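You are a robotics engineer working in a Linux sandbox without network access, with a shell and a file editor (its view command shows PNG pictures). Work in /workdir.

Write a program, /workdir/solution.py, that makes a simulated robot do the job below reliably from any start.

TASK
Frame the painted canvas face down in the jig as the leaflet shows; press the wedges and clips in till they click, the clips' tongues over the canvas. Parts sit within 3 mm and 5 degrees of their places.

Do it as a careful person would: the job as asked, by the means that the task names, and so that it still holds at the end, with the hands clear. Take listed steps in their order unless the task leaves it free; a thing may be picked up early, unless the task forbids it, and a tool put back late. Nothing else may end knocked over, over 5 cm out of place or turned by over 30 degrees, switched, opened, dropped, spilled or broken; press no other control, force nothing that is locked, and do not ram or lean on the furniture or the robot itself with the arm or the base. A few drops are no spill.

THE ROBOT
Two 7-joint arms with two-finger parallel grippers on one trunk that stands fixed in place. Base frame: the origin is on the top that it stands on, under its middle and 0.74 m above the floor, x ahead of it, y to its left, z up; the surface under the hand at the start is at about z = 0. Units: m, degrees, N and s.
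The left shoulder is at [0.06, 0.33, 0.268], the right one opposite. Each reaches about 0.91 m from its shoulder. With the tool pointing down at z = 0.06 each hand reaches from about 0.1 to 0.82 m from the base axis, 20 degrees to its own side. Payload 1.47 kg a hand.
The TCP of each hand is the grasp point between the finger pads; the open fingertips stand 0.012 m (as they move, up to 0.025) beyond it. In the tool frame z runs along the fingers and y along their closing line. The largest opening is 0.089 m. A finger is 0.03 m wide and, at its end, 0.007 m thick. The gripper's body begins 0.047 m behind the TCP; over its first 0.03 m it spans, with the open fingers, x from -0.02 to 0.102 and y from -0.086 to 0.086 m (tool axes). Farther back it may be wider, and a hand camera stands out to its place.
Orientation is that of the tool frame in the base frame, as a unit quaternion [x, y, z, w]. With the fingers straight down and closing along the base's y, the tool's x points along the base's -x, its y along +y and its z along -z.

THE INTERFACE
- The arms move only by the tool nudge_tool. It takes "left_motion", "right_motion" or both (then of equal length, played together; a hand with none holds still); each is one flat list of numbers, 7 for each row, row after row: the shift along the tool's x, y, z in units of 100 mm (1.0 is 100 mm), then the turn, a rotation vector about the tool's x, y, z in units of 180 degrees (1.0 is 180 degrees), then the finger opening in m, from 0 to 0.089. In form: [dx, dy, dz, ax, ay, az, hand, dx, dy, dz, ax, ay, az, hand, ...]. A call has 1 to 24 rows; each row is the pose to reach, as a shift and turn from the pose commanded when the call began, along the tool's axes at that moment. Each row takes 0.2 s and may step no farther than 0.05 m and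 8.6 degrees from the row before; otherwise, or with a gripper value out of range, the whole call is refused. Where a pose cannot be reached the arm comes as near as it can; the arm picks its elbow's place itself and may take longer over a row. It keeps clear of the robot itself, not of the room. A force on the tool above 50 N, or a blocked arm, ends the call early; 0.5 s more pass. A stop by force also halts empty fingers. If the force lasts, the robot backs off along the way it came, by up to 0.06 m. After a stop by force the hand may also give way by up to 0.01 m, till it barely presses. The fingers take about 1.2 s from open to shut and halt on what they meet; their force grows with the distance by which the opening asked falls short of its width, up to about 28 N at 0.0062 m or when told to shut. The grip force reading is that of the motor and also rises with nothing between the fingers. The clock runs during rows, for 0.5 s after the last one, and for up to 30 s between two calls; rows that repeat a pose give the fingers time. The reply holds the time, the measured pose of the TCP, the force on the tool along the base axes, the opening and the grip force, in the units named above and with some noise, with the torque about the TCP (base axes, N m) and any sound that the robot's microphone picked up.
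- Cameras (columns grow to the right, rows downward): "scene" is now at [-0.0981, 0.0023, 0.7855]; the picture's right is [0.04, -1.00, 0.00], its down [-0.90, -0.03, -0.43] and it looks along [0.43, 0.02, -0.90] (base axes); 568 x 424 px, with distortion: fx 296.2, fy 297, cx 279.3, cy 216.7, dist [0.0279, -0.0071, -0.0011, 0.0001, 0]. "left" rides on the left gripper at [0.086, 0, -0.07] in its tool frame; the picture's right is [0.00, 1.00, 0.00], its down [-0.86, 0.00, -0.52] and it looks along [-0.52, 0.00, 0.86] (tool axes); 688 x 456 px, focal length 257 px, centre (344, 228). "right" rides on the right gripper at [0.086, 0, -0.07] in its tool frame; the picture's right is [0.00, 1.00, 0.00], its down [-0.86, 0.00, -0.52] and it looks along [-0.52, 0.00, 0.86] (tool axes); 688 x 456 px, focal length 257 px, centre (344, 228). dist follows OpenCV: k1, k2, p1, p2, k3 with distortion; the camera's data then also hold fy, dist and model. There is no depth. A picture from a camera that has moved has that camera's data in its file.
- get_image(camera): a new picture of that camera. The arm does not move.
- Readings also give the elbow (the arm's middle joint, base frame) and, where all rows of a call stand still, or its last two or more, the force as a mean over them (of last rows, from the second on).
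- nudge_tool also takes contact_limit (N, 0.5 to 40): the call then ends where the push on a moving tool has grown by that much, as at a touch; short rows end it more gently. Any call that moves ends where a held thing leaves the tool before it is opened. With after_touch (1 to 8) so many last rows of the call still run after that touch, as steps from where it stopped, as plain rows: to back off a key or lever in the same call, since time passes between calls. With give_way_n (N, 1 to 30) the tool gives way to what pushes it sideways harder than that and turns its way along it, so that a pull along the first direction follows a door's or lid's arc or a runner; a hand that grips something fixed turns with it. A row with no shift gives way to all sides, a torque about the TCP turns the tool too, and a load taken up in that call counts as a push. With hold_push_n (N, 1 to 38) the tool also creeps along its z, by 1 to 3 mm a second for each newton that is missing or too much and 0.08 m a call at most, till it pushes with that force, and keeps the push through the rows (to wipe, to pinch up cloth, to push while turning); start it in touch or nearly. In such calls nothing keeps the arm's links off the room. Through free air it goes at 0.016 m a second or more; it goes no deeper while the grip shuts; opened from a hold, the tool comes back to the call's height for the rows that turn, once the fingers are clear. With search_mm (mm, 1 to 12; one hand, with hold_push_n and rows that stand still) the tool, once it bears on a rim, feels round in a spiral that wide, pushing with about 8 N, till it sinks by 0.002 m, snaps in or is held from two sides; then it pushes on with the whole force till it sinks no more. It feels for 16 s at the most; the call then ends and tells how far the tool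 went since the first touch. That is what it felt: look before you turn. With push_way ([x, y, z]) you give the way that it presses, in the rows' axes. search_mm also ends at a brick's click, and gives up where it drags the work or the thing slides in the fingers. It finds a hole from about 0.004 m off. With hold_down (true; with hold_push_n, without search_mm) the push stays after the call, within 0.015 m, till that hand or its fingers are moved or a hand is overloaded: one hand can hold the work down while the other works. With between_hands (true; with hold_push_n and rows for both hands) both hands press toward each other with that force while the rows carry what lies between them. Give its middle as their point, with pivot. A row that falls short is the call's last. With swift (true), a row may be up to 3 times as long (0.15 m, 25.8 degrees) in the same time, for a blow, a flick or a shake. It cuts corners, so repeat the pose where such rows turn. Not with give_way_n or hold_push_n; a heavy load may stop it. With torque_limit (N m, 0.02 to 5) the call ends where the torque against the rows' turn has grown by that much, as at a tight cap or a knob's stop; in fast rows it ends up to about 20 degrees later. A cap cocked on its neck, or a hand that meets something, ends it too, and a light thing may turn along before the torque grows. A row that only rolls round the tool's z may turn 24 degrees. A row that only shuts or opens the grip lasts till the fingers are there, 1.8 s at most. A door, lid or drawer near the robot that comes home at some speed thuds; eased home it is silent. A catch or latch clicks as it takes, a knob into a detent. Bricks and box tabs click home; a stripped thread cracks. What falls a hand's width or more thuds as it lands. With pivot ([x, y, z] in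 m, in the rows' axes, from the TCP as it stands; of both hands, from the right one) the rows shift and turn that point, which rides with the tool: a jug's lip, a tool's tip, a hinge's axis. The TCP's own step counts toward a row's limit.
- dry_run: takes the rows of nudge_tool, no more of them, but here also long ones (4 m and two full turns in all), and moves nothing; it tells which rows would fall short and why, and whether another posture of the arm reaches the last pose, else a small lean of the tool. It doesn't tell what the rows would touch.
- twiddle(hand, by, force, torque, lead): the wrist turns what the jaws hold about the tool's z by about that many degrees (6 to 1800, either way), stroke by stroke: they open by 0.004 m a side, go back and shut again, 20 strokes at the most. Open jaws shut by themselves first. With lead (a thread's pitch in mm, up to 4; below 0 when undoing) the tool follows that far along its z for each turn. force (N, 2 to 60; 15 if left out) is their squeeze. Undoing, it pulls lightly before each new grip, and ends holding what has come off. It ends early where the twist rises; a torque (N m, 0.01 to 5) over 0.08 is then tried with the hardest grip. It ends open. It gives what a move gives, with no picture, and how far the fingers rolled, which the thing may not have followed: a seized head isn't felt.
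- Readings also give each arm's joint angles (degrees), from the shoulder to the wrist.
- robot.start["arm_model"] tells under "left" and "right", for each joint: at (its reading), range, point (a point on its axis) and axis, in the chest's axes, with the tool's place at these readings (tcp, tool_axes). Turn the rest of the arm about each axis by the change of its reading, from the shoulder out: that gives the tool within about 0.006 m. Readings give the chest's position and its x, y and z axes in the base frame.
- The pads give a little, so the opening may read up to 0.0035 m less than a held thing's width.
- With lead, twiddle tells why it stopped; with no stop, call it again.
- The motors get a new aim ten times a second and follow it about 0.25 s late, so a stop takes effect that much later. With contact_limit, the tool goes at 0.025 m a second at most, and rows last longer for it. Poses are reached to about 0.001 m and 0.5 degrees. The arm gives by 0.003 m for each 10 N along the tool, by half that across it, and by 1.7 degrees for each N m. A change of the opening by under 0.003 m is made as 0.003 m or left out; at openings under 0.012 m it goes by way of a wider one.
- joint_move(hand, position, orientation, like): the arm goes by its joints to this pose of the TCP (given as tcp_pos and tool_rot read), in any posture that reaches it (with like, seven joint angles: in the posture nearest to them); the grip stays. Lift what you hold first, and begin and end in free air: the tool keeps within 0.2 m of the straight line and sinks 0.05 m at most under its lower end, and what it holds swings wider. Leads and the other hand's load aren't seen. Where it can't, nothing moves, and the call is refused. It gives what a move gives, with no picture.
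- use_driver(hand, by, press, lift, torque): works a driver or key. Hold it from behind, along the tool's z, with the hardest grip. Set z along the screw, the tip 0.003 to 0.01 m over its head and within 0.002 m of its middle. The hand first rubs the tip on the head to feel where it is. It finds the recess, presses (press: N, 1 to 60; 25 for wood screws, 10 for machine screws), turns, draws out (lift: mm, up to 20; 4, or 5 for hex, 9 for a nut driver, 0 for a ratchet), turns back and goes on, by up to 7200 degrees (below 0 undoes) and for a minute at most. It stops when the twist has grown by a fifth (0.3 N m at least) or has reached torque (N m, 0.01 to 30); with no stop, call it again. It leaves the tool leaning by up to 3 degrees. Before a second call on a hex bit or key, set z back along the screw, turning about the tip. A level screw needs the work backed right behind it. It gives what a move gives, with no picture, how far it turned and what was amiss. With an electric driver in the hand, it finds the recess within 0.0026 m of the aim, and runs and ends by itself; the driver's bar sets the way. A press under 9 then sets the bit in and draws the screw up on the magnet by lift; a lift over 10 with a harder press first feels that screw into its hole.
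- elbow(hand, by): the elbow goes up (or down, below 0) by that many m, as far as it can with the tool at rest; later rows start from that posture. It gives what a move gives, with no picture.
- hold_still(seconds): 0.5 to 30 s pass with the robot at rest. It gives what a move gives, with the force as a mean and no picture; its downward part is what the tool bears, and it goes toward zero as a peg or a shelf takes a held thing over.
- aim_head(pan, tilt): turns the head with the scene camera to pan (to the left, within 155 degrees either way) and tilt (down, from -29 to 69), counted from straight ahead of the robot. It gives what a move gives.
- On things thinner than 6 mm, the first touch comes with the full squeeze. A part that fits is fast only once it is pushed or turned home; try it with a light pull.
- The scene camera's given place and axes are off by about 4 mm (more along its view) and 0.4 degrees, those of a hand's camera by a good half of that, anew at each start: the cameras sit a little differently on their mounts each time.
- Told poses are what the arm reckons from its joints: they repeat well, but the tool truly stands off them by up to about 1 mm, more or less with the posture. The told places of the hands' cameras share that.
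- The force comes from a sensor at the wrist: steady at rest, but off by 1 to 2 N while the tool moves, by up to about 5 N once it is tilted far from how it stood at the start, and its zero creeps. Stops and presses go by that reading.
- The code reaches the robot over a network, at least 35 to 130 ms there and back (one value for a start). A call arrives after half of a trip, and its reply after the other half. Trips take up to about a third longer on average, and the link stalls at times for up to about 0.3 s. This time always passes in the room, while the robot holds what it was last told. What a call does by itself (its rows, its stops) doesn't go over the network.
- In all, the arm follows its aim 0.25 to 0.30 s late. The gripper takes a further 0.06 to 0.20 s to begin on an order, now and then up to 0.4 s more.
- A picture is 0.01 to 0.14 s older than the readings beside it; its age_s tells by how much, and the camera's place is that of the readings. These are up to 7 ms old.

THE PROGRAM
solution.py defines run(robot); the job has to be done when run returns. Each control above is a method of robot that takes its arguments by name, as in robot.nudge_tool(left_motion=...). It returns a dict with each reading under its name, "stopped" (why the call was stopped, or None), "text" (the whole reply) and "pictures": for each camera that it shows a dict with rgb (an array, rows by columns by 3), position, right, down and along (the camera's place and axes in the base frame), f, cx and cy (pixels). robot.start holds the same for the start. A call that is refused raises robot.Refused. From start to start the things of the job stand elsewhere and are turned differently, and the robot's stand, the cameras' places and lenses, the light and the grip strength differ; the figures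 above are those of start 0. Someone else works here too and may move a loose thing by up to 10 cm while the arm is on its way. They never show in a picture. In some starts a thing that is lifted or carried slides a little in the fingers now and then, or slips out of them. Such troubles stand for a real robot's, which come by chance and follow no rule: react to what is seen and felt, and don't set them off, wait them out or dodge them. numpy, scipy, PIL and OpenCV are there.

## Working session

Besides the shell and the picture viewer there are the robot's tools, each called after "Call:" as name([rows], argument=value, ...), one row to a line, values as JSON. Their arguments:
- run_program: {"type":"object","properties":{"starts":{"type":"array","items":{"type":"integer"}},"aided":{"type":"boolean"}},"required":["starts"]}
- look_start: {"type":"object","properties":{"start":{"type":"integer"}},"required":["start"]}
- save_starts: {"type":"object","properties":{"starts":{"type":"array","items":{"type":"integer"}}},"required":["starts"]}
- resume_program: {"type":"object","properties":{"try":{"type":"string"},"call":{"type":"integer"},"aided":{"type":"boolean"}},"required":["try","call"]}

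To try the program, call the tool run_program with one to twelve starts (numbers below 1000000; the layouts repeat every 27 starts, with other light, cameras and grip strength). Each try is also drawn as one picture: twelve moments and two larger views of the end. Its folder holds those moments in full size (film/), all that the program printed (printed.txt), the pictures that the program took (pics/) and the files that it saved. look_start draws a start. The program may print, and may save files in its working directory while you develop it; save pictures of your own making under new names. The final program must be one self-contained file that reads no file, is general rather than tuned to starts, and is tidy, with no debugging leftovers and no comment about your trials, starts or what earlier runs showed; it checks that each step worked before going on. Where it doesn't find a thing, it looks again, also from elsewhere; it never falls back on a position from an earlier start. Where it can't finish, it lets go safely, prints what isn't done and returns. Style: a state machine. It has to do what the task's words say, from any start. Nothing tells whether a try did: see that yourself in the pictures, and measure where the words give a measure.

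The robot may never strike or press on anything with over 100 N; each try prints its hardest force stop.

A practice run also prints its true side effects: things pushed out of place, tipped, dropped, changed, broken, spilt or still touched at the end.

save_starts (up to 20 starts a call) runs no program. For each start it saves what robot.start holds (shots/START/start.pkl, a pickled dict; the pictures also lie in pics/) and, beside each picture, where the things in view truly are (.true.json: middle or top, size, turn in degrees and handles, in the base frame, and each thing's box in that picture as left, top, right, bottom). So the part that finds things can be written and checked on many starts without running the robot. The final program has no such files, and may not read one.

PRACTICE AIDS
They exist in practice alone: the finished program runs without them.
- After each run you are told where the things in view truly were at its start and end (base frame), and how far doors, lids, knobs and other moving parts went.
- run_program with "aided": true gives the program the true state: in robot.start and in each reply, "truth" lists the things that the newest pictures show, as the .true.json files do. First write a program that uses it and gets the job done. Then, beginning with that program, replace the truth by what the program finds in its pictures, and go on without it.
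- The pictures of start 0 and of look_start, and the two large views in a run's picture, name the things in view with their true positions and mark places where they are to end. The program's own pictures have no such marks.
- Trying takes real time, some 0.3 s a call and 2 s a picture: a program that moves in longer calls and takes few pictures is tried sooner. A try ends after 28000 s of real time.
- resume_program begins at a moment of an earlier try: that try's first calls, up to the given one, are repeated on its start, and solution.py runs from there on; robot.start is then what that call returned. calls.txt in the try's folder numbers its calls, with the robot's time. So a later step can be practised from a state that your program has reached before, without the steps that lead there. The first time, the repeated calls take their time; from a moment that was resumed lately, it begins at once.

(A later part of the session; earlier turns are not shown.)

```bash
cd /workdir; cat src/c_vision.py
```

```text
# ------------------------------------------------------------------ pictures and edge fitting

BODY_ROW = 408      # the gripper's body fills the picture from about this row down


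def camera_pose(picture):
    axes = np.c_[picture['right'], picture['down'], picture['along']]
    return make_pose(Rotation.from_matrix(axes).as_matrix(), 1000 * np.asarray(picture['position']))


def ramp(values, low, high):
    return np.clip((values - low) / (high - low), 0, 1)


def colour_shares(rgb):
    """For each pixel, how much it looks like the green mat, like wood, white or dark."""
    red, green, blue = np.moveaxis(cv2.GaussianBlur(rgb.astype(np.float32), (0, 0), 0.6), 2, 0)
    light = (red + green + blue) / 3
    mat = ramp((green - (red + blue) / 2) / (light + 10), 0.06, 0.15) * ramp(green / (red + 1), 0.75, 0.85)
    mat_light = np.median(light[mat > 0.9]) if (mat > 0.9).mean() > 0.03 else 65.0
    wood = (1 - mat) * ramp((red - blue) / (red + blue + 20), 0.15, 0.23) * ramp(light / mat_light, 0.6, 0.9)
    white = (1 - mat - wood) * ramp(light / min(mat_light, 100), 1.4, 1.9)
    return {'mat': mat, 'wood': wood, 'white': white, 'dark': 1 - mat - wood - white}


def sample_image(image, pixels):
    """Bilinear samples of an image at a two-dimensional array of (column, row) pairs."""
    return cv2.remap(image, pixels.astype(np.float32), None, cv2.INTER_LINEAR,
                     borderMode=cv2.BORDER_REPLICATE)


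class View:
    """One picture of a hand camera, with the place from which it was taken."""

    def __init__(self, arm, picture):
        self.arm, self.opening = arm, arm.width
        self.told = make_pose(camera_pose(picture)[:3, :3] @ arm.mount[:3, :3].T, arm.pose[:3, 3] + arm.error)
        self.focal, self.centre = picture['f'], np.array([picture['cx'], picture['cy']]) - 0.5
        self.rgb = picture['rgb']
        self.size = self.rgb.shape[:2]
        self.soft = cv2.GaussianBlur(np.sqrt(self.rgb.astype(np.float32) + 4), (0, 0), 0.6)
        self.grain = float(np.median(np.linalg.norm(np.diff(self.soft[:BODY_ROW:3], axis=1), axis=2)))
        self.colours = colour_shares(self.rgb)
        self.slopes = self._slopes()
        self.mat, self.plain = self._plain_regions()
        self.mask_hand()

    @property
    def tool(self):
        return shift(*-self.arm.error) @ self.told

    @property
    def camera(self):
        return self.tool @ self.arm.mount @ self.arm.correction

    @property
    def eye(self):
        return self.camera[:3, 3]

    def _slopes(self):
        """The change of colour along the rows and along the columns, in units of its usual size."""
        blurred = cv2.GaussianBlur(self.soft, (0, 0), 0.8)
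        slopes = np.array([cv2.Sobel(blurred, -1, 1, 0), cv2.Sobel(blurred, -1, 0, 1)])
        return slopes / (np.median(np.sqrt((slopes[:, :BODY_ROW:2, ::2] ** 2).sum(axis=(0, 3)))) + 0.07)

    def _plain_regions(self):
        """Which pixels show the mat, also in shadow, and which lie on any wide surface without edges."""
        calm = ((self.slopes ** 2).sum(axis=(0, 3)) < 2.2 ** 2).astype(np.uint8)
        labels = cv2.connectedComponents(cv2.erode(calm, np.ones((3, 3), np.uint8)), connectivity=4)[1]
        rays = (np.indices(self.size)[::-1].reshape(2, -1).T - self.centre) / self.focal
        depths = (self.eye[2] - 15) / np.maximum(-rays @ self.camera[2, :2] - self.camera[2, 2], 0.2)
        wide = np.bincount(labels.ravel(), (depths / self.focal) ** 2) > 900
        green = np.bincount(labels.ravel(), self.colours['mat'].ravel() - 0.4) > 0
        grown = [cv2.dilate((chosen[labels] & (labels > 0)).astype(np.uint8), np.ones((5, 5), np.uint8))
                 for chosen in (green, wide)]
        return [np.maximum(region, self.colours['mat']) for region in grown]

    def mask_hand(self):
        """Mark the pixels that show neither the hand nor the picture's border."""
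        hand = self.silhouette(finger_corners(self.opening), self.tool, self.arm.slack)
        hand[BODY_ROW:], hand[:3], hand[:, :3], hand[:, -3:] = True, True, True, True
        self.free = ~hand

    def project(self, points):
        """The pixels of these points and their depths."""
        local = apply(inverse(self.camera), points)
        return self.centre + self.focal * local[..., :2] / np.maximum(local[..., 2:], 5.0), local[..., 2]

    def ground(self, pixel, height):
        """The point at this height that a pixel shows."""
        ray = self.camera[:3, :3] @ np.r_[(np.asarray(pixel) - self.centre) / self.focal, 1.0]
        return self.eye + ray * (height - self.eye[2]) / min(ray[2], -0.05)

    def at(self, image, pixels):
        """The nearest values of a picture-sized array."""
        column, row = np.moveaxis(np.rint(pixels).astype(int), -1, 0)
        return image[row.clip(0, self.size[0] - 1), column.clip(0, self.size[1] - 1)]

    def shows(self, points, screens=()):
        """Whether these points are in the picture, with neither the hand nor a screen before them."""
        pixels, depth = self.project(points)
        shown = (depth > 20) & self.at(self.free, pixels)
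        for solids in screens:
            shown[shown] = ~solids.hide(points[shown], self.eye)
        return shown

    def silhouette(self, corner_sets, pose, grow=0):
        """The pixels that these solids cover, widened by grow pixels."""
        mask = np.zeros(self.size, np.uint8)
        for corners in corner_sets:
            pixels, depth = self.project(apply(pose, corners))
            if depth.max() > 20:
                outline = cv2.convexHull(np.rint(pixels * 16).astype(np.int32))
                cv2.fillConvexPoly(mask, outline, 1, shift=4)
        return cv2.dilate(mask, np.ones((2 * grow + 1,) * 2, np.uint8)) > 0

    def find_edges(self, pixels, normals, reach):
        """The offset along each normal to the most likely edge within reach, and that edge's weight."""
        offsets = np.arange(-reach - 1, reach + 1.01, 0.5)
        across = pixels[:, None] + offsets[:, None] * normals[:, None]
        along = normals[:, None, ::-1] * (-1.5, 1.5)
        profile = sum(sample_image(self.soft, across + k * along) for k in (-1, 0, 1)) / 3
        slope = np.linalg.norm(profile[:, 2:] - profile[:, :-2], axis=2)
        offsets, middle = offsets[2:-2], slope[:, 1:-1]
        peaks = (middle >= slope[:, :-2]) & (middle > slope[:, 2:])
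        liking = peaks * np.sqrt(np.maximum(middle - self.grain, 0)) * np.exp(-(offsets / reach) ** 2)
        best, rows = liking.argmax(axis=1), np.arange(len(pixels))
        before, peak, after = (slope[rows, best + k] for k in range(3))
        fine = np.clip((before - after) / np.minimum(before - 2 * peak + after, -1e-6), -1, 1)
        weight = np.clip((peak - 1.5 * self.grain - 0.05) / 0.7, 0, 1) * (liking.max(axis=1) > 0)
        return offsets[best] + 0.25 * fine, weight


@dataclass
class Edges:
    """Model edge points matched in one picture; gains are pixels across the edge for each mm."""
    points: np.ndarray
    gains: np.ndarray
    offsets: np.ndarray
    weights: np.ndarray
    outline: np.ndarray     # whether each lies where the surface turns away from the camera

    def jacobian(self, frame):
        """How the edges move in the picture when the model shifts and turns in this frame."""
        moments = np.cross(self.points - frame[:3, 3], self.gains)
        return np.c_[self.gains @ frame[:3, :3], moments @ frame[:3, :3]]


def match_edges(view, shape, pose, reach, screens=()):
    camera = view.camera
    seen, outline = shape.edges_seen(apply(inverse(pose), camera[:3, 3]))
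    used = view.shows(apply(pose, shape.points[seen]), screens)
    points, tangents = apply(pose, shape.points[seen[used]]), shape.tangents[seen[used]] @ pose[:3, :3].T
    if not len(points):
        return Edges(points, points, np.zeros(0), np.zeros(0), outline[used])
    pixels, depth = view.project(points)
    along = view.project(points + 0.1 * tangents)[0] - pixels
    normals = unit(along)[:, ::-1] * (-1, 1)
    gains = np.c_[normals * view.focal, -(normals * (pixels - view.centre)).sum(axis=1)] / depth[:, None]
    offsets, weights = view.find_edges(pixels, normals, reach)
    foreshortening = np.linalg.norm(along, axis=1) * depth / (0.1 * view.focal)
    return Edges(points, gains @ camera[:3, :3].T, offsets, weights * np.minimum(foreshortening, 1), outline[used])


def robust_step(jacobian, offsets, weights, spread, moved, scale):
    """A least-squares step that ignores stray edges and keeps to a prior with the given spread."""
    prior, step = (0.7 / spread) ** 2, np.zeros(len(spread))
    for widening in (3, 1.5, 1, 1):
        trust = weights / (1 + ((offsets - jacobian @ step) / (widening * scale)) ** 2) ** 2
        step = np.linalg.solve(jacobian.T @ (jacobian * trust[:, None]) + np.diag(prior),
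                               jacobian.T @ (trust * offsets) - prior * moved)
    return step


def spread_of(shifts, turns):
    return np.maximum(np.r_[shifts, np.radians(turns)], 1e-6)


LYING = spread_of((10, 10, 0), (0, 0, 15))
FLOATING = spread_of((10, 10, 6), (0, 0, 15))
TUMBLED = spread_of((10, 10, 5), (10, 10, 15))


def fit_pose(shape, pose, views, spread=LYING, reaches=(5, 4, 3, 2, 2), screens=(), axes=np.eye(3)):
    """Move a model onto its edges in the pictures; spread is its freedom along and about the axes."""
    moved = np.zeros(6)
    for reach in reaches:
        frame = make_pose(axes, apply(pose, shape.middle))
        found = [match_edges(view, shape, pose, reach, screens) for view in views]
        step = robust_step(np.concatenate([edges.jacobian(frame) for edges in found]),
                           np.concatenate([edges.offsets for edges in found]),
                           np.concatenate([edges.weights for edges in found]), spread, moved, reach / 3)
        pose, moved = frame @ twist(step) @ inverse(frame) @ pose, moved + step
    return pose


def edge_support(shape, pose, view, screens=()):
    """The share of a model's edges that a picture bears out, for the worst of three directions."""
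    edges = match_edges(view, shape, pose, 3, screens)
    support = np.minimum(4 * edges.weights, 1) * np.exp(-(edges.offsets / 1.5) ** 2)
    bearing = (unit(edges.gains) @ pose[:3, :3]) ** 2 * np.where(edges.outline, 1.0, 0.3)[:, None]
    slack = 0.01 * bearing.sum() + 1e-6
    return ((support @ bearing + slack * support.sum() / max(len(support), 1)) / (bearing.sum(axis=0) + slack)).min()


def calibrate(arm, jig_pose, views):
    """Find how a hand camera truly sits on its mount from pictures of the jig; gives the jig's pose."""
    spread = np.r_[LYING, spread_of((3, 3, 4), (0.4, 0.4, 0.4))]
    moved = np.zeros(12)
    for reach in (10, 8, 6, 4, 3, 2, 2):
        frame = shift(*jig_pose[:3, 3])
        found = [match_edges(view, SHAPES['jig'], jig_pose, reach) for view in views]
        jacobian = np.concatenate([np.c_[edges.jacobian(frame), -edges.jacobian(view.camera)]
                                   for edges, view in zip(found, views)])
        step = robust_step(jacobian, np.concatenate([edges.offsets for edges in found]),
                           np.concatenate([edges.weights for edges in found]), spread, moved, reach / 3)
        jig_pose, moved = frame @ twist(step[:6]) @ inverse(frame) @ jig_pose, moved + step
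        arm.correction = arm.correction @ twist(step[6:])
    return jig_pose
```

```bash
cd /workdir; cat src/d_arm.py
```

```text
# ------------------------------------------------------------------ the arms

SWIVELS = np.radians([0, 30, -30, 60, -60, 90, -90])
LINK_RADII = np.array([85, 65, 65, 75, 62, 60, 58, 56, 54, 54, 48, 48, 48], float)
HAND_BALLS, HAND_RADII = np.array([(0, 0, -110), (32.0, 0, -100), (0, 0, -20)]), np.array([60.0, 90.0, 60.0])
ARM_GAP = 182.0         # the robot keeps the middle lines of its two arms this far apart
DOWNWARD = turn(Y, 180)


class Arm:
    """One arm: its kinematics, its latest readings and the calls that move it."""

    def __init__(self, robot, name):
        self.robot, self.name = robot, name
        start = robot.start
        model, chest = start['arm_model'][name], np.array(start['chest position'])
        self.zero, self.limits = np.radians(model['at']), np.radians(model['range'])
        self.pivots, self.axes = 1000 * (model['point'] + chest), unit(np.array(model['axis']))
        self.crosses = np.cross(np.eye(3), self.axes[:, None])
        self.zero_pose = make_pose(Rotation.from_matrix(np.transpose(model['tool_axes'])).as_matrix(),
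                                   1000 * (model['tcp'] + chest))
        self.base, self.sense = self.pivots[0] * (1, 1, 0), np.sign(self.axes[0, 2])
        self.side = np.sign(self.base[1])
        self.error = np.zeros(3)        # how far the told TCP stands off the true one
        self.note(start)
        self.aim = self.pose            # the pose that was last commanded; rows count from it
        self.asked = min(self.width, WIDEST)
        self.mount = inverse(self.pose) @ camera_pose(start['pictures'][name])
        self.correction, self.slack = np.eye(4), 10
        self.home = self.postures(shift(300, 620 * self.side, 330) @ turn(Z, 180 + 50 * self.side) @ DOWNWARD)[0]

    def note(self, reply):
        self.reply = reply
        self.pose = make_pose(Rotation.from_quat(reply[self.name + '_tool_rot']).as_matrix(),
                              1000 * np.array(reply[self.name + '_tcp_pos']) - self.error)
        self.joints = np.radians(reply[self.name + '_joint angles'])
        self.width = 1000 * reply[self.name + '_grip_width']
        self.force = np.array(reply[self.name + '_ft_force'])
        return reply

    def forward(self, joints):
        """The tool poses, joint pivots and joint axes for rows of joint angles in radians."""
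        poses = np.tile(np.eye(4), (len(joints), 1, 1))
        rotation, offset = poses[:, :3, :3], poses[:, :3, 3]
        pivots, axes = [], []
        for angle, pivot, axis, cross in zip((joints - self.zero).T, self.pivots, self.axes, self.crosses):
            pivots.append(rotation @ pivot + offset)
            axes.append(rotation @ axis)
            angle = angle[:, None, None]
            rotation[:] = rotation @ (np.eye(3) + np.sin(angle) * cross + (1 - np.cos(angle)) * (cross @ cross))
            offset[:] = pivots[-1] - rotation @ pivot
        return poses @ self.zero_pose, np.stack(pivots, axis=1), np.stack(axes, axis=1)

    def solve(self, goals, seeds):
        """Joint angles near the seeds, with the third joint kept, and whether each reaches its goal."""
        joints, moving = np.array(seeds, float), [0, 1, 3, 4, 5, 6]
        for _ in range(25):
            poses, pivots, axes = self.forward(joints)
            twists = np.cross(poses[:, :3, :3], goals[..., :3, :3], axis=-2).sum(axis=2) / 2
            error = np.c_[goals[..., :3, 3] - poses[:, :3, 3], 300 * twists]
            if np.abs(error).max() < 0.05:
                break
            rows = np.concatenate([np.cross(axes, poses[:, None, :3, 3] - pivots), 300 * axes], 2)[:, moving]
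            step = np.linalg.solve(rows @ rows.transpose(0, 2, 1) + 30 * np.eye(6), rows @ error[..., None])[..., 0]
            joints[:, moving] += step / np.maximum(1, np.abs(step).max(axis=1, keepdims=True) / 0.5)
        facing = (poses[:, :3, :3] * goals[..., :3, :3]).sum(axis=(1, 2)) > 2
        return joints, facing & (np.abs(error).max(axis=1) < 0.5)

    def comfortable(self, joints):
        """Whether postures keep off the joint limits, the stretched elbow and the straight wrist."""
        margin = np.minimum(joints - self.limits[:, 0], self.limits[:, 1] - joints).min(axis=-1)
        return (margin > math.radians(5)) & (joints[..., 3] > 0.6) & (np.abs(joints[..., 5]) > 0.25)

    def postures(self, goal):
        """The comfortable postures that put the tool at the goal, the upright elbow first."""
        wrist = apply(goal, (0, 0, -250)) - self.base
        upright = align(goal[:3, 2], -Z) @ goal
        bearing, heading = math.atan2(wrist[1], wrist[0]), math.atan2(-upright[0, 1], upright[1, 1])
        seeds = [(self.sense * bearing - 0.8 * swivel, 0, swivel, 2.2, 0, 0.9,
                  self.sense * (bearing - heading) + np.pi) for swivel in SWIVELS]
        joints, reached = self.solve(goal, seeds)
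        joints = (joints + np.pi) % (2 * np.pi) - np.pi
        return joints[reached & self.comfortable(joints)]

    def balls(self, joints):
        """The tool poses, and the centres of balls that cover the links and then the hand."""
        poses, pivots, axes = self.forward(joints)
        shoulder, elbow, wrist = pivots[:, 1], pivots[:, 3], pivots[:, 4]
        back = axes[:, 4] * np.sign(((elbow - wrist) * axes[:, 4]).sum(axis=1, keepdims=True))
        centres = ([shoulder + share * (elbow - shoulder) for share in (0, 0.35, 0.7, 1)]
                   + [wrist + length * back for length in (320, 240, 160, 80)]
                   + [wrist + side * axes[:, 5] for side in (-35, 35)])
        in_tool = np.r_[[(0, 0, -270), (0, 0, -225), (0, 0, -180)], HAND_BALLS]
        return poses, np.concatenate([np.stack(centres, axis=1), apply_many(poses, in_tool)], axis=1)

    def glide(self, *goals, step=20.0, rest=1, **options):
        """Move the tool in straight lines through the goals, in one call."""
        start, marks = inverse(self.aim), [np.zeros(6)]
        for goal in goals:
            first, last = marks[-1], untwist(start @ goal)
            count = max(np.linalg.norm((last - first)[:3]) / step, np.linalg.norm((last - first)[3:]) / 0.13, 1)
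            count = min(math.ceil(count), (24 - rest) // len(goals))
            marks += [first + (last - first) * (k + 1) / count for k in range(count)]
        rows = [np.r_[mark[:3] / 100, mark[3:] / np.pi, self.asked / 1000] for mark in marks[1:] + marks[-1:] * rest]
        return self._call(self.robot.nudge_tool, goals[-1], **{self.name + '_motion': np.ravel(rows).tolist()}, **options)

    def swing(self, joints, pose):
        """Go by the joints to a posture, which puts the tool at this pose."""
        return self._call(self.robot.joint_move, pose, hand=self.name,
                          position=((pose[:3, 3] + self.error) / 1000).tolist(),
                          orientation=Rotation.from_matrix(pose[:3, :3]).as_quat().tolist(),
                          like=np.degrees(joints).tolist())

    def revise(self, error):
        """Take a newly measured offset of the told TCP into account."""
        self.error, self.pose, self.aim = self.error + error, shift(*-error) @ self.pose, shift(*-error) @ self.aim

    def grip(self, opening):
        self.asked = float(np.clip(opening, 0, WIDEST))
        return self.glide(self.aim, rest=0)

    def look(self):
        view = View(self, self.robot.get_image(camera=self.name)['pictures'][self.name])
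        self.pose = view.tool
        return view

    def _call(self, control, goal, **arguments):
        try:
            reply = self.note(control(**arguments))
        except self.robot.Refused as refusal:
            raise Trouble(f'the {self.name} arm refused a move: {refusal}') from refusal
        if reply['stopped']:
            way = goal[:3, 3] - self.aim[:3, 3]
            share = np.clip((self.pose[:3, 3] - self.aim[:3, 3]) @ way / max(way @ way, 1e-6), 0, 1)
            goal = self.aim @ twist(share * untwist(inverse(self.aim) @ goal))
        distance, angle = apart(self.pose, goal)
        self.aim = self.pose if distance > 1.5 or angle > 1 else goal
        return reply
```

```bash
cd /workdir; cat src/e_scene.py
```

```text
# ------------------------------------------------------------------ what stands on the bench

COUNTS = {'leaflet': 1, 'jig': 1, 'canvas': 1, 'block': 1, 'moulding': 4, 'clip': 4, 'wedge': 4}
COLOURS = {'leaflet': 'white', 'jig': 'dark', 'canvas': 'white', 'block': 'wood', 'moulding': 'wood',
           'clip': 'white', 'wedge': 'dark', 'pad': 'dark'}
SMALL = ('clip', 'wedge')
# The directions, in a part's own frame, that can point up when it lies still.
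RESTS = {'clip': [Y, -Y, -Z, X, unit(np.array([-15.5, 0, 27]))], 'wedge': [Z, Y, X]}
GOOD_MATCH = 0.45
MAP_STEP = 5.0


def rectangle(x0, x1, y0, y1):
    return [(x0, y0), (x1, y0), (x1, y1), (x0, y1)]


def square(half):
    return rectangle(-half, half, -half, half)


# Large things as seen from above: a height, the headings to try, and patches that have
# (1) or lack (-1) the thing's colour, painted in this order.
PLANS = {
    'leaflet': (0, range(-40, 41, 3), [(rectangle(-30, 20, -240, 240), -1), (rectangle(0, 20, -211, 211), 1)]),
    'jig': (PLATE_TOP, range(0, 90, 3), [(square(150), -1), (square(124), 1)]),
    'canvas': (21, range(0, 90, 5), [(square(100), -1), (square(76), 1), (square(51), -1), (square(42), 0)]),
    'moulding': (BACK_TOP, range(0, 180, 4), [(rectangle(-118, 118, -33, 33), -1), (rectangle(-95, 95, -17, 17), 1)]),
}


@dataclass(eq=False)
class Thing:
    kind: str
    pose: np.ndarray
    score: float = 0.0
    seen_from: float = np.inf       # the distance of the look that gave its pose
    seat: object = None             # the place in the frame where it has been put
    failures: int = 0

    @property
    def shape(self):
        return SHAPES[self.kind]

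    @property
    def middle(self):
        return apply(self.pose, self.shape.middle)

    def distance(self, points):
        return self.shape.coarse.moved(self.pose).distance(points).min()


def resting(kind, up, height=0.0):
    """The pose of a part that lies at this height with that direction up, its middle over the origin."""
    shape, pose = SHAPES[kind], align(up, Z)
    middle = apply(pose, shape.middle)
    return shift(-middle[0], -middle[1], height - apply(pose, shape.corners)[:, 2].min()) @ pose


def skin_in_view(kind, pose, view, screens):
    """The pixels of a thing's surface that a picture shows, which of them face up, and their share."""
    shape = SHAPES[kind]
    every = max(1, len(shape.skin) // 500)
    points, normals = apply(pose, shape.skin[::every]), shape.skin_normals[::every] @ pose[:3, :3].T
    facing = (unit(view.eye - points) * normals).sum(axis=1) > 0.2
    facing[facing] = ~shape.solids.moved(pose).hide(points[facing], view.eye)
    points, normals = points[facing], normals[facing]
    shown = view.shows(points, screens)
    return view.project(points[shown])[0], normals[shown, 2] > 0.45, shown.sum() / max(len(shown), 1)


def mat_around(kind, pose, view, screens):
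    """How much of the bench just around a thing's foot looks like the mat."""
    corners = apply(pose, SHAPES[kind].corners)
    outline = cv2.convexHull(corners[corners[:, 2] < 45, :2].astype(np.float32))[:, 0].astype(float)
    sides = np.roll(outline, -1, axis=0) - outline
    outward = unit(sides)[:, ::-1] * (1, -1) * (24 if kind == 'canvas' else 9)
    points = np.concatenate([start + out + np.arange(0, 1, 8 / max(np.linalg.norm(side), 8))[:, None] * side
                             for start, out, side in zip(outline, outward, sides)])
    points = np.c_[points, np.full(len(points), 0.5)]
    points = points[view.shows(points, [SHAPES[kind].coarse.moved(pose), *screens])]
    return (view.at(view.mat, view.project(points)[0]).sum() + 1) / (len(points) + 1)


def match_score(kind, pose, view, screens):
    """How well edges and colours bear a thing out, from 0 to 1, and how much of it is in view."""
    pixels, on_top, share = skin_in_view(kind, pose, view, screens)
    if not on_top.any():
        return 0.0, 0.0
    solid = 1 - view.at(view.colours['mat'], pixels).mean()
    coloured = min(1.0, view.at(view.colours[COLOURS[kind]], pixels[on_top]).mean() / 0.6)
    return edge_support(SHAPES[kind], pose, view, screens) * solid * coloured, share


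def template_poses(kind, view, unknown, count):
    """The likeliest poses of a large thing, from a map of the picture as if seen from above."""
    height, headings, patches = PLANS[kind]
    cells = np.arange(-560, 561, MAP_STEP)
    origin = view.ground(view.centre, height)
    points = origin + np.stack([*np.meshgrid(cells, cells), np.zeros((len(cells),) * 2)], axis=-1)
    pixels, depth = view.project(points)
    evidence = (2 * view.colours[COLOURS[kind]] - 1) * unknown - (view.free & ~unknown) * 0.5
    chart = sample_image(evidence.astype(np.float32), pixels) * (depth > 20)
    half = int(max(np.linalg.norm(patch, axis=1).max() for patch, _ in patches) / MAP_STEP) + 1
    answers = []
    for heading in headings:
        stencil = np.zeros((2 * half + 1,) * 2, np.float32)
        for patch, value in patches:
            corners = np.array(patch) @ turn(Z, heading)[:2, :2].T / MAP_STEP + half
            cv2.fillPoly(stencil, [np.rint(16 * corners).astype(np.int32)], value, shift=4)
        stencil /= np.where(stencil > 0, (stencil > 0).sum(), 2 * (stencil < 0).sum())
        answers.append(cv2.filter2D(chart, -1, stencil, borderType=cv2.BORDER_CONSTANT))
    answers, poses = np.array(answers), []
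    for _ in range(count):
        index, row, column = np.unravel_index(answers.argmax(), answers.shape)
        if answers[index, row, column] < 0.55:
            break
        poses.append(shift(*points[row, column, :2], PAD_TOP * (kind == 'canvas')) @ turn(Z, headings[index]))
        similar = np.abs((np.array(headings) - headings[index] + 45) % 90 - 45) < 25
        answers[similar, max(row - 6, 0):row + 7, max(column - 6, 0):column + 7] = -1
    return poses


def edge_answers(view, pixels, known):
    """For eight directions, how much each of these pixels looks like a new edge across that direction."""
    slopes = np.array([sample_image(slope, pixels) for slope in view.slopes])
    normals = circle(1.0, sides=16)[:8]
    sizes = np.linalg.norm(np.tensordot(normals, slopes, 1), axis=3)
    answers = ramp(sizes, 2, 6) * (sizes / (sizes.max(axis=0) + 1e-6)) ** 4
    answers = np.where(view.at(known, pixels), 0.4, answers).astype(np.float32)
    return np.array([cv2.GaussianBlur(cv2.dilate(answer, np.ones((2, 2), np.uint8)), (3, 3), 0) for answer in answers])


def small_poses(kind, view, evidence, pixel, height, ups, count=4):
    """The likeliest poses of a small part near a pixel, by its outline and its edges."""
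    shape, spot = SHAPES[kind], view.ground(pixel, height + 8)
    half = int(1.3 * view.focal * shape.radius / view.project(spot)[1]) + 4
    scale = min(1.0, 30 / half)
    size, reach = round(half * scale), round(0.6 * half * scale)
    cells = np.arange(-size - reach, size + reach + 1) / scale
    pixels = pixel + np.stack(np.meshgrid(cells, cells), axis=-1)
    patch = sample_image(evidence, pixels)
    windows = sliding_window_view(edge_answers(view, pixels, evidence == 0), (2 * reach + 1,) * 2, axis=(1, 2))
    trials = []
    for up, heading in itertools.product(ups, range(0, 360 if kind == 'clip' or len(ups) > 9 else 180, 12)):
        pose = shift(*spot[:2]) @ turn(Z, heading) @ resting(kind, up, height)
        stencil = np.zeros((2 * size + 1,) * 2, np.uint8)
        for corners in shape.corner_sets:
            outline = (view.project(apply(pose, corners))[0] - pixel) * scale + size
            cv2.fillConvexPoly(stencil, cv2.convexHull(np.rint(16 * outline).astype(np.int32)), 1, shift=4)
        weights = 2.0 * stencil - cv2.dilate(stencil, np.ones((5, 5), np.uint8))
        answer = cv2.matchTemplate(patch, weights.astype(np.float32), cv2.TM_CCORR) / np.abs(weights).sum()
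        chosen, outline = shape.edges_seen(apply(inverse(pose), view.eye), 3)
        ends = [view.project(apply(pose, shape.points[chosen] + k * shape.tangents[chosen]))[0] for k in (0, 1)]
        along = ends[1] - ends[0]
        directions = (np.arctan2(along[:, 0], -along[:, 1]) % np.pi * 8 / np.pi).astype(int) % 8
        column, row = np.rint((ends[0] - pixel) * scale + size).astype(int).clip(0, 2 * size).T
        weights = np.linalg.norm(along, axis=1) * np.where(outline, 1.0, 0.3)
        answer = answer + 2 * np.tensordot(weights / weights.sum(), windows[directions, row, column], 1)
        _, value, _, corner = cv2.minMaxLoc(answer)
        moved = view.ground(pixel + cells[np.array(corner) + size], height + 8) - spot
        trials.append((value, shift(*moved) @ pose))
    poses = []
    for value, pose in sorted(trials, key=lambda trial: -trial[0])[:40]:
        if len(poses) < count and value > 1.0 and all(
                apart(nearest_likeness(kind, pose, other), other)[1] > 25 for other in poses):
            poses.append(pose)
    return poses


class Scene:
    """The things found so far, kept up to date with every picture."""

    def __init__(self, arms):
        self.arms, self.things = arms, []
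        self.posts = [prism(circle(66, *arm.base[:2]), 0, 340) for arm in arms]
        self.posts += [box((arm.base[0] - 115, arm.base[0]), arm.base[1] + (-30, 30) * np.ones(2), (0, 70))
                       for arm in arms]
        self.posts.append(prism(circle(52), 0, 800, circle(60, -50)))
        self.fixed = Solids.around(self.posts)
        self.cells = box(np.arange(-60, 760, 20), np.arange(-900, 901, 20), (0,))
        self.on_mat = np.zeros(len(self.cells), bool)

    def of_kind(self, kind):
        return [thing for thing in self.things if thing.kind == kind]

    def one(self, kind):
        return max(self.of_kind(kind), key=lambda thing: thing.score, default=None)

    def missing(self):
        return [kind for kind, count in COUNTS.items() if len(self.of_kind(kind)) < count]

    def seated(self, seat):
        return next((thing for thing in self.things if thing.seat == seat), None)

    def seat_pose(self, seat):
        """Where a part belongs. Seats are (kind, number), and ('block', hole) holds a clip for a while."""
        kind, number = seat
        if kind == 'block':
            return self.one('block').pose @ shift(BLOCK_HOLES[number], 0, BLOCK_TOP)
        if kind == 'moulding':
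            return self.one('jig').pose @ QUARTERS[number] @ shift(0, -FRAME_HALF - 0.1, PLATE_TOP)
        sides = [self.seated(('moulding', k)).pose for k in range(4)]
        if kind == 'clip':
            return sides[number] @ shift(0, HOLE_INSET, BACK_TOP) @ turn(Z, 90)
        if kind == 'wedge':
            inset = POCKET_ALONG / 2 ** 0.5
            return mean_pose([sides[number] @ shift(FRAME_HALF - inset, inset, POCKET_FLOOR) @ turn(Z, 45),
                              sides[(number + 1) % 4] @ shift(inset - FRAME_HALF, inset, POCKET_FLOOR) @ turn(Z, -45)])
        return mean_pose([side @ shift(0, FRAME_HALF, LIP_TOP) @ quarter.T for side, quarter in zip(sides, QUARTERS)])

    def open_seats(self, kind):
        """The (pose, seat, cost) of every way to put a part of this kind into an empty seat."""
        seats = [(kind, number) for number in range(COUNTS[kind]) if not self.seated((kind, number))]
        return [(pose, seat, 0.0) for seat in seats for pose in likenesses(kind, self.seat_pose(seat))]

    def stations(self, thing, pose, moves_left):
        """The (pose, seat, cost) of places where a part can be put down to be gripped anew."""
        kind, shape, places = thing.kind, thing.shape, []
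        if kind == 'clip' and self.one('block') and pose[2, 2] < 0.95:
            for hole in range(len(BLOCK_HOLES)):
                seat = self.seat_pose(('block', hole))
                if all(other is thing or other.kind == 'block' or other.distance(seat[None, :3, 3] + 6 * Z) > 32
                       for other in self.things):
                    places += [(seat @ turn(Z, heading), ('block', hole), 0.0) for heading in range(0, 360, 30)]
        ups = [up for up in RESTS.get(kind, [Z])[:4] if kind != 'clip' or moves_left > 1]
        ups = [up for up in ups if moves_left > 1 or up[2] > 0.95]
        for rank, spot in enumerate(self.free_spots(thing, shape.radius + 30) if ups else []):
            places += [(shift(*spot) @ turn(Z, heading) @ resting(kind, up), None, 2 + 0.3 * rank)
                       for up in ups for heading in range(0, 360, 45)]
        return places

    def free_spots(self, thing, radius):
        """A few spots of bare mat, well apart and within easy reach, the handiest for both arms first."""
        bare = self.on_mat & (self.solids([thing]).distance(self.cells + 2 * Z) > 0)
        grid = bare.reshape(len(np.unique(self.cells[:, 0])), -1).astype(np.uint8)
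        room = 20 * cv2.distanceTransform(np.pad(grid, 1), cv2.DIST_L2, 5)[1:-1, 1:-1].ravel() - 10
        strains = [np.maximum(np.abs(np.linalg.norm(self.cells - arm.base, axis=1) - 450) - 160, 0) for arm in self.arms]
        costs = np.sum(strains, axis=0) + np.linalg.norm(self.cells - self.one('jig').middle, axis=1) / 5
        costs[(room < radius) | (self.solids([thing]).distance(self.cells + 2 * Z) < 0.7 * radius)] = np.inf
        spots = []
        while len(spots) < 5 and np.isfinite(costs.min()):
            spots.append(self.cells[costs.argmin()])
            costs[np.linalg.norm(self.cells - spots[-1], axis=1) < 120] = np.inf
        return spots

    @staticmethod
    def carries(thing, tool):
        """Whether the hand works on top of this thing, so that it may come very close to it."""
        return thing.kind == 'block' and thing.distance(apply(tool, [(0, 0, 25)])) < 18 and tool[2, 3] > BLOCK_TOP + 12

    def solids(self, without=()):
        return Solids.joined([self.fixed] + [thing.shape.coarse.moved(thing.pose)
                                             for thing in self.things if thing not in without])

    def screens(self, *without):
        """What may hide a thing from the camera: everything else."""
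        return [self.solids(without)]

    def obstacles(self, without=()):
        """What the arms must avoid; till the leaflet is found, it may stand anywhere."""
        unseen = [] if self.one('leaflet') else [Solids.around([box((-100, 900), (-1200, 1200), (0, 262))])]
        return Solids.joined([self.solids(without)] + unseen)

    def find_landmarks(self, view):
        """Look for the jig and the leaflet with a camera whose true place is not known yet."""
        for kind in ('leaflet', 'jig'):
            if not self.one(kind):
                self._find_large(kind, view, FLOATING)

    def observe(self, view):
        """Update the loose things that a picture shows, drop those that have gone and add new ones."""
        doubted = [thing for thing in self.things if thing.seat is None and not self._confirm(thing, view)]
        self.things = [thing for thing in self.things if thing not in doubted]
        known = len(self.things)
        for kind in PLANS:
            if any(COLOURS[wanted] == 'wood' if kind == 'moulding' else wanted == kind for wanted in self.missing()):
                self._find_large(kind, view, LYING)
        while self._find_small(view):
            pass
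        found = self.things[known:]
        for thing in doubted:
            pixels = skin_in_view(thing.kind, thing.pose, view, self.screens(*found))[0]
            again = min((new for new in found if new.kind == thing.kind), default=None,
                        key=lambda new: np.linalg.norm(new.middle - thing.middle))
            if again and (np.linalg.norm(again.middle - thing.middle) < thing.shape.radius or COUNTS[thing.kind] == 1):
                thing.pose, thing.score, thing.seen_from = again.pose, again.score, again.seen_from
                self.things[self.things.index(again)] = thing
                found.remove(again)
            elif thing.kind == 'leaflet' or (len(pixels) and view.at(view.colours['mat'], pixels).mean() < 0.35
                                             and np.linalg.norm(thing.middle - view.eye) > 250):
                self.things.append(thing)
        shown = view.shows(self.cells, self.screens()) & (np.linalg.norm(self.cells - view.eye, axis=1) < 650)
        self.on_mat[shown] = view.at(view.mat, view.project(self.cells[shown])[0]) > 0.5

    def _confirm(self, thing, view):
        """Whether a thing can stay as known; a small part that is seen from nearer is sought anew."""
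        screens, distance = self.screens(thing), np.linalg.norm(thing.middle - view.eye)
        share = skin_in_view(thing.kind, thing.pose, view, screens)[2]
        if distance > 600 or share < 0.4:
            return True
        if thing.kind in SMALL and share > 0.7 and distance / share < 0.8 * thing.seen_from:
            return False
        wide = int(np.clip(1200 / distance, 3, 9))
        pose = fit_pose(thing.shape, thing.pose, [view], reaches=(wide, wide, 3, 2, 2), screens=screens)
        score = match_score(thing.kind, pose, view, screens)[0]
        if score < GOOD_MATCH:
            return False
        if distance / share < 1.2 * thing.seen_from or apart(pose, thing.pose)[0] > distance / 80:
            thing.pose, thing.score, thing.seen_from = pose, score, distance / share
        return True

    def _unknown(self, view, grow):
        """The pixels that no known thing accounts for."""
        unknown = view.free & ~view.silhouette(self.posts, np.eye(4))
        for thing in self.things:
            unknown &= ~view.silhouette(thing.shape.corner_sets, thing.pose, grow)
        return unknown

    def _best(self, trials, view, reaches, spread=LYING):
        """Fit each (kind, pose) and keep the best as a new thing, if the picture bears it out."""
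        screens, found = self.screens(), []
        for kind, pose in trials:
            pose = fit_pose(SHAPES[kind], pose, [view], spread, reaches, screens)
            score, share = match_score(kind, pose, view, screens)
            if (score > GOOD_MATCH and share > (0.3 if kind == 'leaflet' else 0.55)
                    and mat_around(kind, pose, view, screens) > 0.45):
                found.append(Thing(kind, pose, score))
                found[-1].seen_from = np.linalg.norm(found[-1].middle - view.eye) / share
        best = max(found, key=lambda thing: thing.score, default=None)
        if best:
            self.things.append(best)
        return best

    def _find_large(self, kind, view, spread):
        unknown = self._unknown(view, 1)
        for pose in template_poses(kind, view, unknown, 2 * COUNTS[kind] + 3):
            pixels = skin_in_view(kind, pose, view, ())[0]
            if len(pixels) and view.at(unknown, pixels).mean() > 0.6:
                trials = [(kind, pose)]
                if kind == 'moulding':
                    trials = [('block', pose)] + [(kind, pose @ half @ shift(along, -17))
                                                  for half in QUARTERS[::2] for along in (-8, 8)]
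                reaches = (12, 10, 8, 5, 3, 2) if kind == 'leaflet' else (6, 5, 4, 3, 2)
                found = self._best(trials, view, reaches, spread)
                if found and kind == 'canvas' and not self.of_kind('pad'):
                    self.things.append(Thing('pad', shift(z=-PAD_TOP) @ found.pose, seat='bench'))
                if found:
                    unknown = self._unknown(view, 1)

    def _find_small(self, view):
        """Try each blob that no known thing accounts for; tells whether one may hold a further part."""
        unknown, more = self._unknown(view, 2), False
        foreign = 1 - view.mat
        evidence = ((2 * foreign - 1) * unknown).astype(np.float32)
        blobs = cv2.morphologyEx((evidence > 0).astype(np.uint8), cv2.MORPH_OPEN, np.ones((3, 3), np.uint8))
        _, labels, stats, centres = cv2.connectedComponentsWithStats(blobs)
        for label in range(1, len(centres)):
            spot = view.ground(centres[label], 8)
            area = stats[label, cv2.CC_STAT_AREA] * (view.project(spot)[1] / view.focal) ** 2
            if not 70 < area < 2500 or np.linalg.norm(spot - view.eye) > 600:
                continue
            kind = 'clip' if view.colours['white'][labels == label].mean() > 0.12 else 'wedge'
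            poses = small_poses(kind, view, evidence, centres[label], 0.0, RESTS[kind])
            found = self._best([(kind, pose) for pose in poses], view, (3, 3, 2, 2))
            if found:
                left = (labels == label) & ~view.silhouette(found.shape.corner_sets, found.pose, 2)
                more |= 70 < area * left.sum() / stats[label, cv2.CC_STAT_AREA] < 0.8 * area
        return more
```

```bash
cd /workdir; cat src/f_plan.py
```

```text
# ------------------------------------------------------------------ planning

HOVER = 48.0            # how far above a grip or a seat the hand stops to look
ELBOW_ROOM = 9.0        # how much wider than a part the fingers open around it
TRAVEL_MARGIN = 9.0
LEANS = (0, 15, -15, 25, -25, 35, -35)
ROLL_LEANS = (20, 13, 27, 34, 45, 56, 63, 70)


@dataclass(eq=False)
class Pinch:
    """Two opposite faces of a part that the pads can close on, and the patches that they must cover."""
    axis: np.ndarray
    centre: np.ndarray
    width: float
    patches: list
    cost: float = 0.0


def patch(xs, ys, zs):
    return box(*[np.linspace(values[0], values[-1], 12 if len(values) > 1 else 1) for values in (xs, ys, zs)])


PINCHES = {
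    'moulding': [Pinch(Y, np.array([x, 15, 12]), BACK_WIDTH, [patch((x - 13, x + 13), (15,), (9, 17))], abs(x) / 15)
                 for x in (0, -22, 22)],
    'canvas': [Pinch(q[:3, 0], apply(q, (59.25, 0, 12)), CANVAS_HALF - CANVAS_OPENING,
                     [apply(q, patch((59.25,), (-13, 13), (11, 17)))]) for q in QUARTERS],
    'wedge': [Pinch(Y, 7.5 * Z, 11.6, [patch((x,), (0,), (0, 15)) for x in (-10.8, 10.8)]),
              Pinch(X, 7.5 * Z, 21.7, [patch((0,), (-5.8, 5.8), (0, 15))], 1.0)],
    'clip': [Pinch(Y, 6 * Z, 16.0, [patch((-8, 8), (0,), (0, 12))]),
             Pinch(X, np.array([10, 0, 7]), 36.0, [patch((10,), (-8, 8), zs) for zs in ((0, 12), (7.5, 10.4))], 0.5)],
}
# In a part's own frame: the height of whatever surrounds it in its seat, and how low fingers may go.
SEAT_RIM = {'moulding': LIP_TOP, 'canvas': BACK_TOP - LIP_TOP, 'wedge': BACK_TOP - POCKET_FLOOR, 'clip': 0.0}
SEAT_FLOORS = {'moulding': (8.4,), 'canvas': (11.0,), 'wedge': (8.0, 5.5), 'clip': (1.2, -3.0)}


@dataclass(eq=False)
class Grip:
    """The tool's pose in a part's frame while it holds the part."""
    pose: np.ndarray
    width: float
    short: float        # how far above its seat the part is when the fingertips reach the seat's rim
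    cost: float


@dataclass(eq=False)
class Move:
    """One pick and place: where the part goes, and the arm's postures above both ends."""
    thing: Thing
    arm: Arm
    grip: Grip
    target: np.ndarray
    seat: tuple
    pick: np.ndarray
    place: np.ndarray
    cost: float


def pad_place(pinch, rotation, floors):
    """Where the TCP goes so that the pads cover most of a pinch but keep above each (up, height)."""
    across, along, tip = rotation[:, 0], rotation[:, 2], tip_reach(pinch.width)
    offsets = box(np.arange(-16, 16.1, 0.5), np.arange(-8, 14, 0.25))
    tips = pinch.centre + offsets @ np.array([across, along])
    cover = np.ones(len(tips))
    for points in pinch.patches:
        local = (points - pinch.centre) @ np.c_[across, along]
        inside = (np.abs(local[:, 0] - offsets[:, :1]) < FINGER_HALF - 1) & (local[:, 1] < offsets[:, 1:] - 0.5)
        cover = np.minimum(cover, inside.mean(axis=1))
    for up, height in floors:
        cover[tips @ up - FINGER_HALF * abs(across @ up) < height] = 0
    best = np.argmax(cover - 0.002 * np.abs(offsets[:, 0]) + 0.002 * np.minimum(offsets[:, 1], 8))
    return tips[best] - tip * along, cover[best]


def grips_between(kind, up_now, up_next, seated):
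    """The ways to hold a part that has one direction up when it is taken and another when it is put."""
    corners, grips = SHAPES[kind].corners, []
    for pinch in PINCHES[kind]:
        if max(abs(pinch.axis @ up_now), abs(pinch.axis @ up_next)) > 0.4:
            continue
        start, end = (unit(up - (up @ pinch.axis) * pinch.axis) for up in (up_now, up_next))
        roll = math.degrees(math.atan2(np.cross(start, end) @ pinch.axis, start @ end))
        if abs(roll) > 100:
            continue
        leans = [roll / 2 + lean for lean in LEANS] if abs(roll) < 50 else np.sign(roll) * np.array(ROLL_LEANS)
        for (rank, lean), floor in itertools.product(enumerate(leans), SEAT_FLOORS[kind] if seated else [None]):
            along = -apply(turn(pinch.axis, lean), start)
            rotation = np.c_[np.cross(pinch.axis, along), pinch.axis, along]
            floors = [(up, (corners @ up).min() + 1.2) for up in (start, end) if kind != 'clip' or up[2] < 0.95]
            if kind == 'moulding' or kind == 'clip' and start[2] > 0.95:
                floors.append((Z, SEAT_FLOORS[kind][0]))
            position, cover = pad_place(pinch, rotation, floors + [(Z, floor)] * seated)
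            lowest = position[2] + tip_reach(pinch.width) * along[2] - FINGER_HALF * abs(rotation[2, 0])
            short = max(0.0, SEAT_RIM[kind] + 0.5 - lowest) * seated
            if cover > 0.3:
                cost = pinch.cost + 0.7 * ((rank + 1) // 2) + 6 * max(0, 0.45 - cover) + 0.3 * short
                grips += [Grip(make_pose(rotation, position) @ half, pinch.width, short, cost) for half in QUARTERS[::2]]
    return grips


class Planner:
    """Finds grips, postures and paths that keep the arms and their loads clear of everything."""

    def __init__(self, scene):
        self.scene, self.grips, self.sites, self.banned = scene, {}, {}, []

    def link_room(self, arm, balls, solids, parked):
        """How far the links keep from the bench, the things, the other arm and their own shoulder."""
        radii = np.r_[LINK_RADII, HAND_RADII]
        other = next(each for each in self.scene.arms if each is not arm)
        links = balls[:, 3:len(LINK_RADII)]
        room = (np.minimum(solids.distance(links), links[..., 2]) - LINK_RADII[3:]).min(axis=1)
        others = other.balls((other.home if parked else other.joints)[None])[1][0]
        between = np.linalg.norm(balls[:, 1:, None] - others, axis=3)
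        between[:, :, 0] = np.linalg.norm(np.maximum(balls[:, 1:] - others[0], (-np.inf, -np.inf, 0)), axis=2)
        own = np.linalg.norm(balls[:, 8:, None] - balls[:, None, :2], axis=3)
        return np.min([room, (between - radii[1:, None] - radii).min(axis=(1, 2)) - 10,
                       between[:, :-2, :-2].min(axis=(1, 2)) - ARM_GAP,
                       (own - radii[8:, None] - radii[:2]).min(axis=(1, 2))], axis=0)

    def site(self, arm, tool, width, without=(), hover=HOVER):
        """The cost and posture for coming straight down to a tool pose, or None where the arm can't."""
        key = (arm.name, tool.round(2).tobytes(), width, tuple(without), hover)
        if key not in self.sites:
            self.sites[key] = self._site(arm, tool, width, without, hover)
        return self.sites[key]

    def _site(self, arm, tool, width, without, hover):
        if np.linalg.norm(tool[:2, 3] - arm.base[:2]) > 900 or any(
                name == arm.name and max(apart(tool, pose)) < 8 for name, pose in self.banned):
            return None
        points = apply(tool, np.concatenate([hand_points(width + gap, 3.5) for gap in {0, ELBOW_ROOM * (width > 0)}]))
        points = points + np.array([0, 10, hover])[:, None, None] * Z
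        near = [thing for thing in self.scene.things if thing not in without
                and np.linalg.norm(thing.middle - tool[:3, 3]) < thing.shape.radius + 230]
        firm = [thing for thing in near if thing.seat or thing.kind == 'jig' or self.scene.carries(thing, tool)]
        if points[..., 2].min() < 0.5 or any(thing.distance(points) < 0.2 for thing in firm):
            return None
        room = min([self.scene.fixed.distance(points).min() - 6]
                   + [thing.distance(points) - 4 * (thing.kind == 'leaflet') for thing in near if thing not in firm])
        low = arm.postures(tool) if room > 1.5 else []
        if not len(low):
            return None
        high, reached = arm.solve(shift(z=hover) @ tool, low)
        solids = self.scene.solids(without)
        links = np.minimum(*(self.link_room(arm, arm.balls(joints)[1], solids, True) for joints in (low, high)))
        costs = (np.abs(low[:, 2]) + 0.15 * np.maximum(12 - links, 0) + 0.35 * max(7 - room, 0)
                 + 3 * np.maximum(np.abs(low[:, 3] - 2.0) - 0.85, 0) + 3 * np.maximum(np.abs(low[:, 6]) - 2.7, 0))
        costs[~(reached & arm.comfortable(high) & (links > 0))] = np.inf
        return (costs.min(), high[costs.argmin()]) if np.isfinite(costs.min()) else None

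    def forget(self):
        self.sites = {}

    def moves(self, thing, pose, targets):
        """Every workable move of a part from a pose to one of the (target, seat, cost), the likeliest first."""
        trials = []
        for target, seat, cost in targets:
            key = (thing.kind, tuple(pose[2, :3].round(2)), tuple(target[2, :3].round(2)), seat is not None)
            if key not in self.grips:
                self.grips[key] = grips_between(thing.kind, pose[2, :3], target[2, :3], seat is not None)
            for grip, arm in itertools.product(self.grips[key], self.scene.arms):
                reach = [np.linalg.norm(apply(p @ grip.pose, (0, 0, -250))[:2] - arm.base[:2]) for p in (pose, target)]
                strain = sum(max(abs(r - 450) - 170, 0) for r in reach) / 50
                if max(reach) < 800:
                    trials.append((cost + grip.cost, strain, arm, grip, target, seat))
        for cost, _, arm, grip, target, seat in sorted(trials, key=lambda trial: trial[0] + trial[1]):
            pick = self.site(arm, pose @ grip.pose, grip.width, [thing])
            place = pick and self.site(arm, shift(z=grip.short) @ target @ grip.pose, grip.width, [thing])
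            if place:
                travel = np.abs(pick[1] - place[1]).max() / 8
                yield Move(thing, arm, grip, target, seat, pick[1], place[1], cost + pick[0] + place[0] + travel)

    def chain(self, thing, pose, seats, length):
        """The first of so many moves that bring a part from a pose into one of the seats, and their cost."""
        if length == 1:
            moves = itertools.islice(self.moves(thing, pose, seats), 12)
            return min(moves, key=lambda move: move.cost, default=None)
        if not any(self.site(arm, pose @ grip.pose, grip.width, [thing]) for arm in self.scene.arms
                   for grip in self.any_grips(thing.kind, pose)):
            return None
        found, tried = [], []
        for move in self.moves(thing, pose, self.scene.stations(thing, pose, length - 1)):
            if any(move.target is target for target in tried):
                continue
            tried.append(move.target)
            rest = self.chain(thing, move.target, seats, length - 1)
            if rest:
                move.cost += rest.cost + 1
                found.append(move)
            if len(found) >= (4 if length == 2 else 1) or len(tried) >= (30 if length == 2 else 8):
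                break
        return min(found, key=lambda move: move.cost, default=None)

    def any_grips(self, kind, pose):
        key = (kind, tuple(pose[2, :3].round(2)))
        if key not in self.grips:
            self.grips[key] = grips_between(kind, pose[2, :3], pose[2, :3], False)
        return self.grips[key]

    def viewpoint(self, arm, spot, distances, avoid=()):
        """A posture from which the arm's camera sees a spot, from another side than the eyes to avoid."""
        solids, trials = self.scene.solids(), []
        for (rank, distance), slant, heading in itertools.product(enumerate(distances), (20, 0, 35), range(0, 360, 30)):
            camera = (shift(*spot) @ turn(Z, heading) @ turn(X, 180 - slant) @ shift(z=-distance) @ turn(X, -11))
            tool = camera @ inverse(arm.mount)
            nearest = min([np.linalg.norm(camera[:3, 3] - eye) for eye in avoid], default=distance)
            wrist = np.linalg.norm(apply(tool, (0, 0, -250))[:2] - arm.base[:2])
            if wrist < 800 and not solids.hide((spot + 12 * Z)[None], camera[:3, 3])[0]:
                trials.append((rank + abs(slant - 20) / 25 + apart(tool, arm.pose)[1] / 150
                               + max(abs(wrist - 450) - 170, 0) / 60 + 4 * max(1 - 2 * nearest / distance, 0), tool))
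        for _, tool in sorted(trials, key=lambda trial: trial[0])[:70]:
            site = self._site(arm, tool, arm.asked, (), 0.0)
            if site and site[0] < 2.2 and self.room(arm, site[1][None], self.outline(arm), solids)[0] > TRAVEL_MARGIN:
                return site[1], tool
        return None

    @staticmethod
    def outline(arm, load=None):
        """Points over the hand and over the (shape, pose in the tool frame) that it carries."""
        points = [hand_points(max(arm.width, 0), 8)]
        if load:
            points += [apply(load[1], each[::len(each) // 150 + 1]) for each in (load[0].points, load[0].skin)]
        return np.concatenate(points)

    def room(self, arm, joints, outline, solids):
        poses, balls = arm.balls(joints)
        points = apply_many(poses, outline)
        return np.minimum(np.minimum(solids.distance(points), points[..., 2]).min(axis=1),
                          self.link_room(arm, balls, solids, False) + TRAVEL_MARGIN)

    def path(self, arm, goal, outline, without=(), low=False):
        """Postures that lead to the goal, each reached from the last by turning all joints evenly."""
        solids, start = self.scene.obstacles(without), arm.joints
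        end_rooms = self.room(arm, np.array([start, goal]), outline, solids)
        shares = np.linspace(0, 1, 5)[:, None]
        seeds = start + shares * (goal - start)
        poses = arm.forward(seeds)[0]
        poses[:, 2, 3] = poses[0, 2, 3] + shares[:, 0] * (poses[-1, 2, 3] - poses[0, 2, 3])
        detours = [shift(x, 0, z) for x in (0, -70, -150, 70) for z in (0, 30, 90, 200, 330)]
        vias, reached = arm.solve(np.concatenate([d @ poses for d in detours]), np.tile(seeds, (len(detours), 1)))
        vias = vias[reached & arm.comfortable(vias)]
        nodes = np.r_[[start, goal], vias]
        places = arm.forward(nodes)[0][:, :3, 3]
        level = max(places[0, 2], places[1, 2])
        sound = {0: True, 1: True}

        def length(a, b):
            return (np.abs(nodes[a] - nodes[b]).max() + np.linalg.norm(places[a] - places[b]) / 400 + 0.5
                    + max(places[b, 2] - level, 0) / (25 if low else 300))

        def is_free(a, b):
            if b not in sound:
                sound[b] = self.room(arm, nodes[[b]], outline, solids)[0] > TRAVEL_MARGIN
            if not sound[b]:
                return False
            count = int(np.abs(nodes[a] - nodes[b]).max() / 0.1 + np.linalg.norm(places[a] - places[b]) / 25) + 3
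            shares = np.linspace(0, 1, count)
            joints = nodes[a] + shares[:, None] * (nodes[b] - nodes[a])
            way = arm.forward(joints)[0][:, :3, 3]
            stray = way - places[a] - shares[:, None] * (places[b] - places[a])
            if (np.linalg.norm(stray, axis=1).max() > 140 or way[:, 2].min() < way[[0, -1], 2].min() - 30
                    or low and stray[:, 2].max() > 25):
                return False
            margin = np.full(count, TRAVEL_MARGIN)
            for end, index in ((a, 0), (b, -1)):
                if end < 2:
                    margin = np.minimum(margin, end_rooms[end] - 1 + np.linalg.norm(way - way[index], axis=1) / 8)
            return (self.room(arm, joints, outline, solids) > margin).all()

        queue, came_from, checks = [(0.0, 0.0, 0, 0)], {}, 0
        while queue and checks < 1500:
            _, cost, node, before = heapq.heappop(queue)
            checks += node not in came_from
            if node in came_from or node and not is_free(before, node):
                continue
            came_from[node] = before
            if node == 1:
                route = [1]
                while came_from[route[-1]]:
                    route.append(came_from[route[-1]])
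                return nodes[route[::-1]]
            for other in set(range(1, len(nodes))) - set(came_from):
                total = cost + length(node, other)
                heapq.heappush(queue, (total + (length(other, 1) if other > 1 else 0), total, other, node))
        raise Trouble(f'no clear path for the {arm.name} arm')
```

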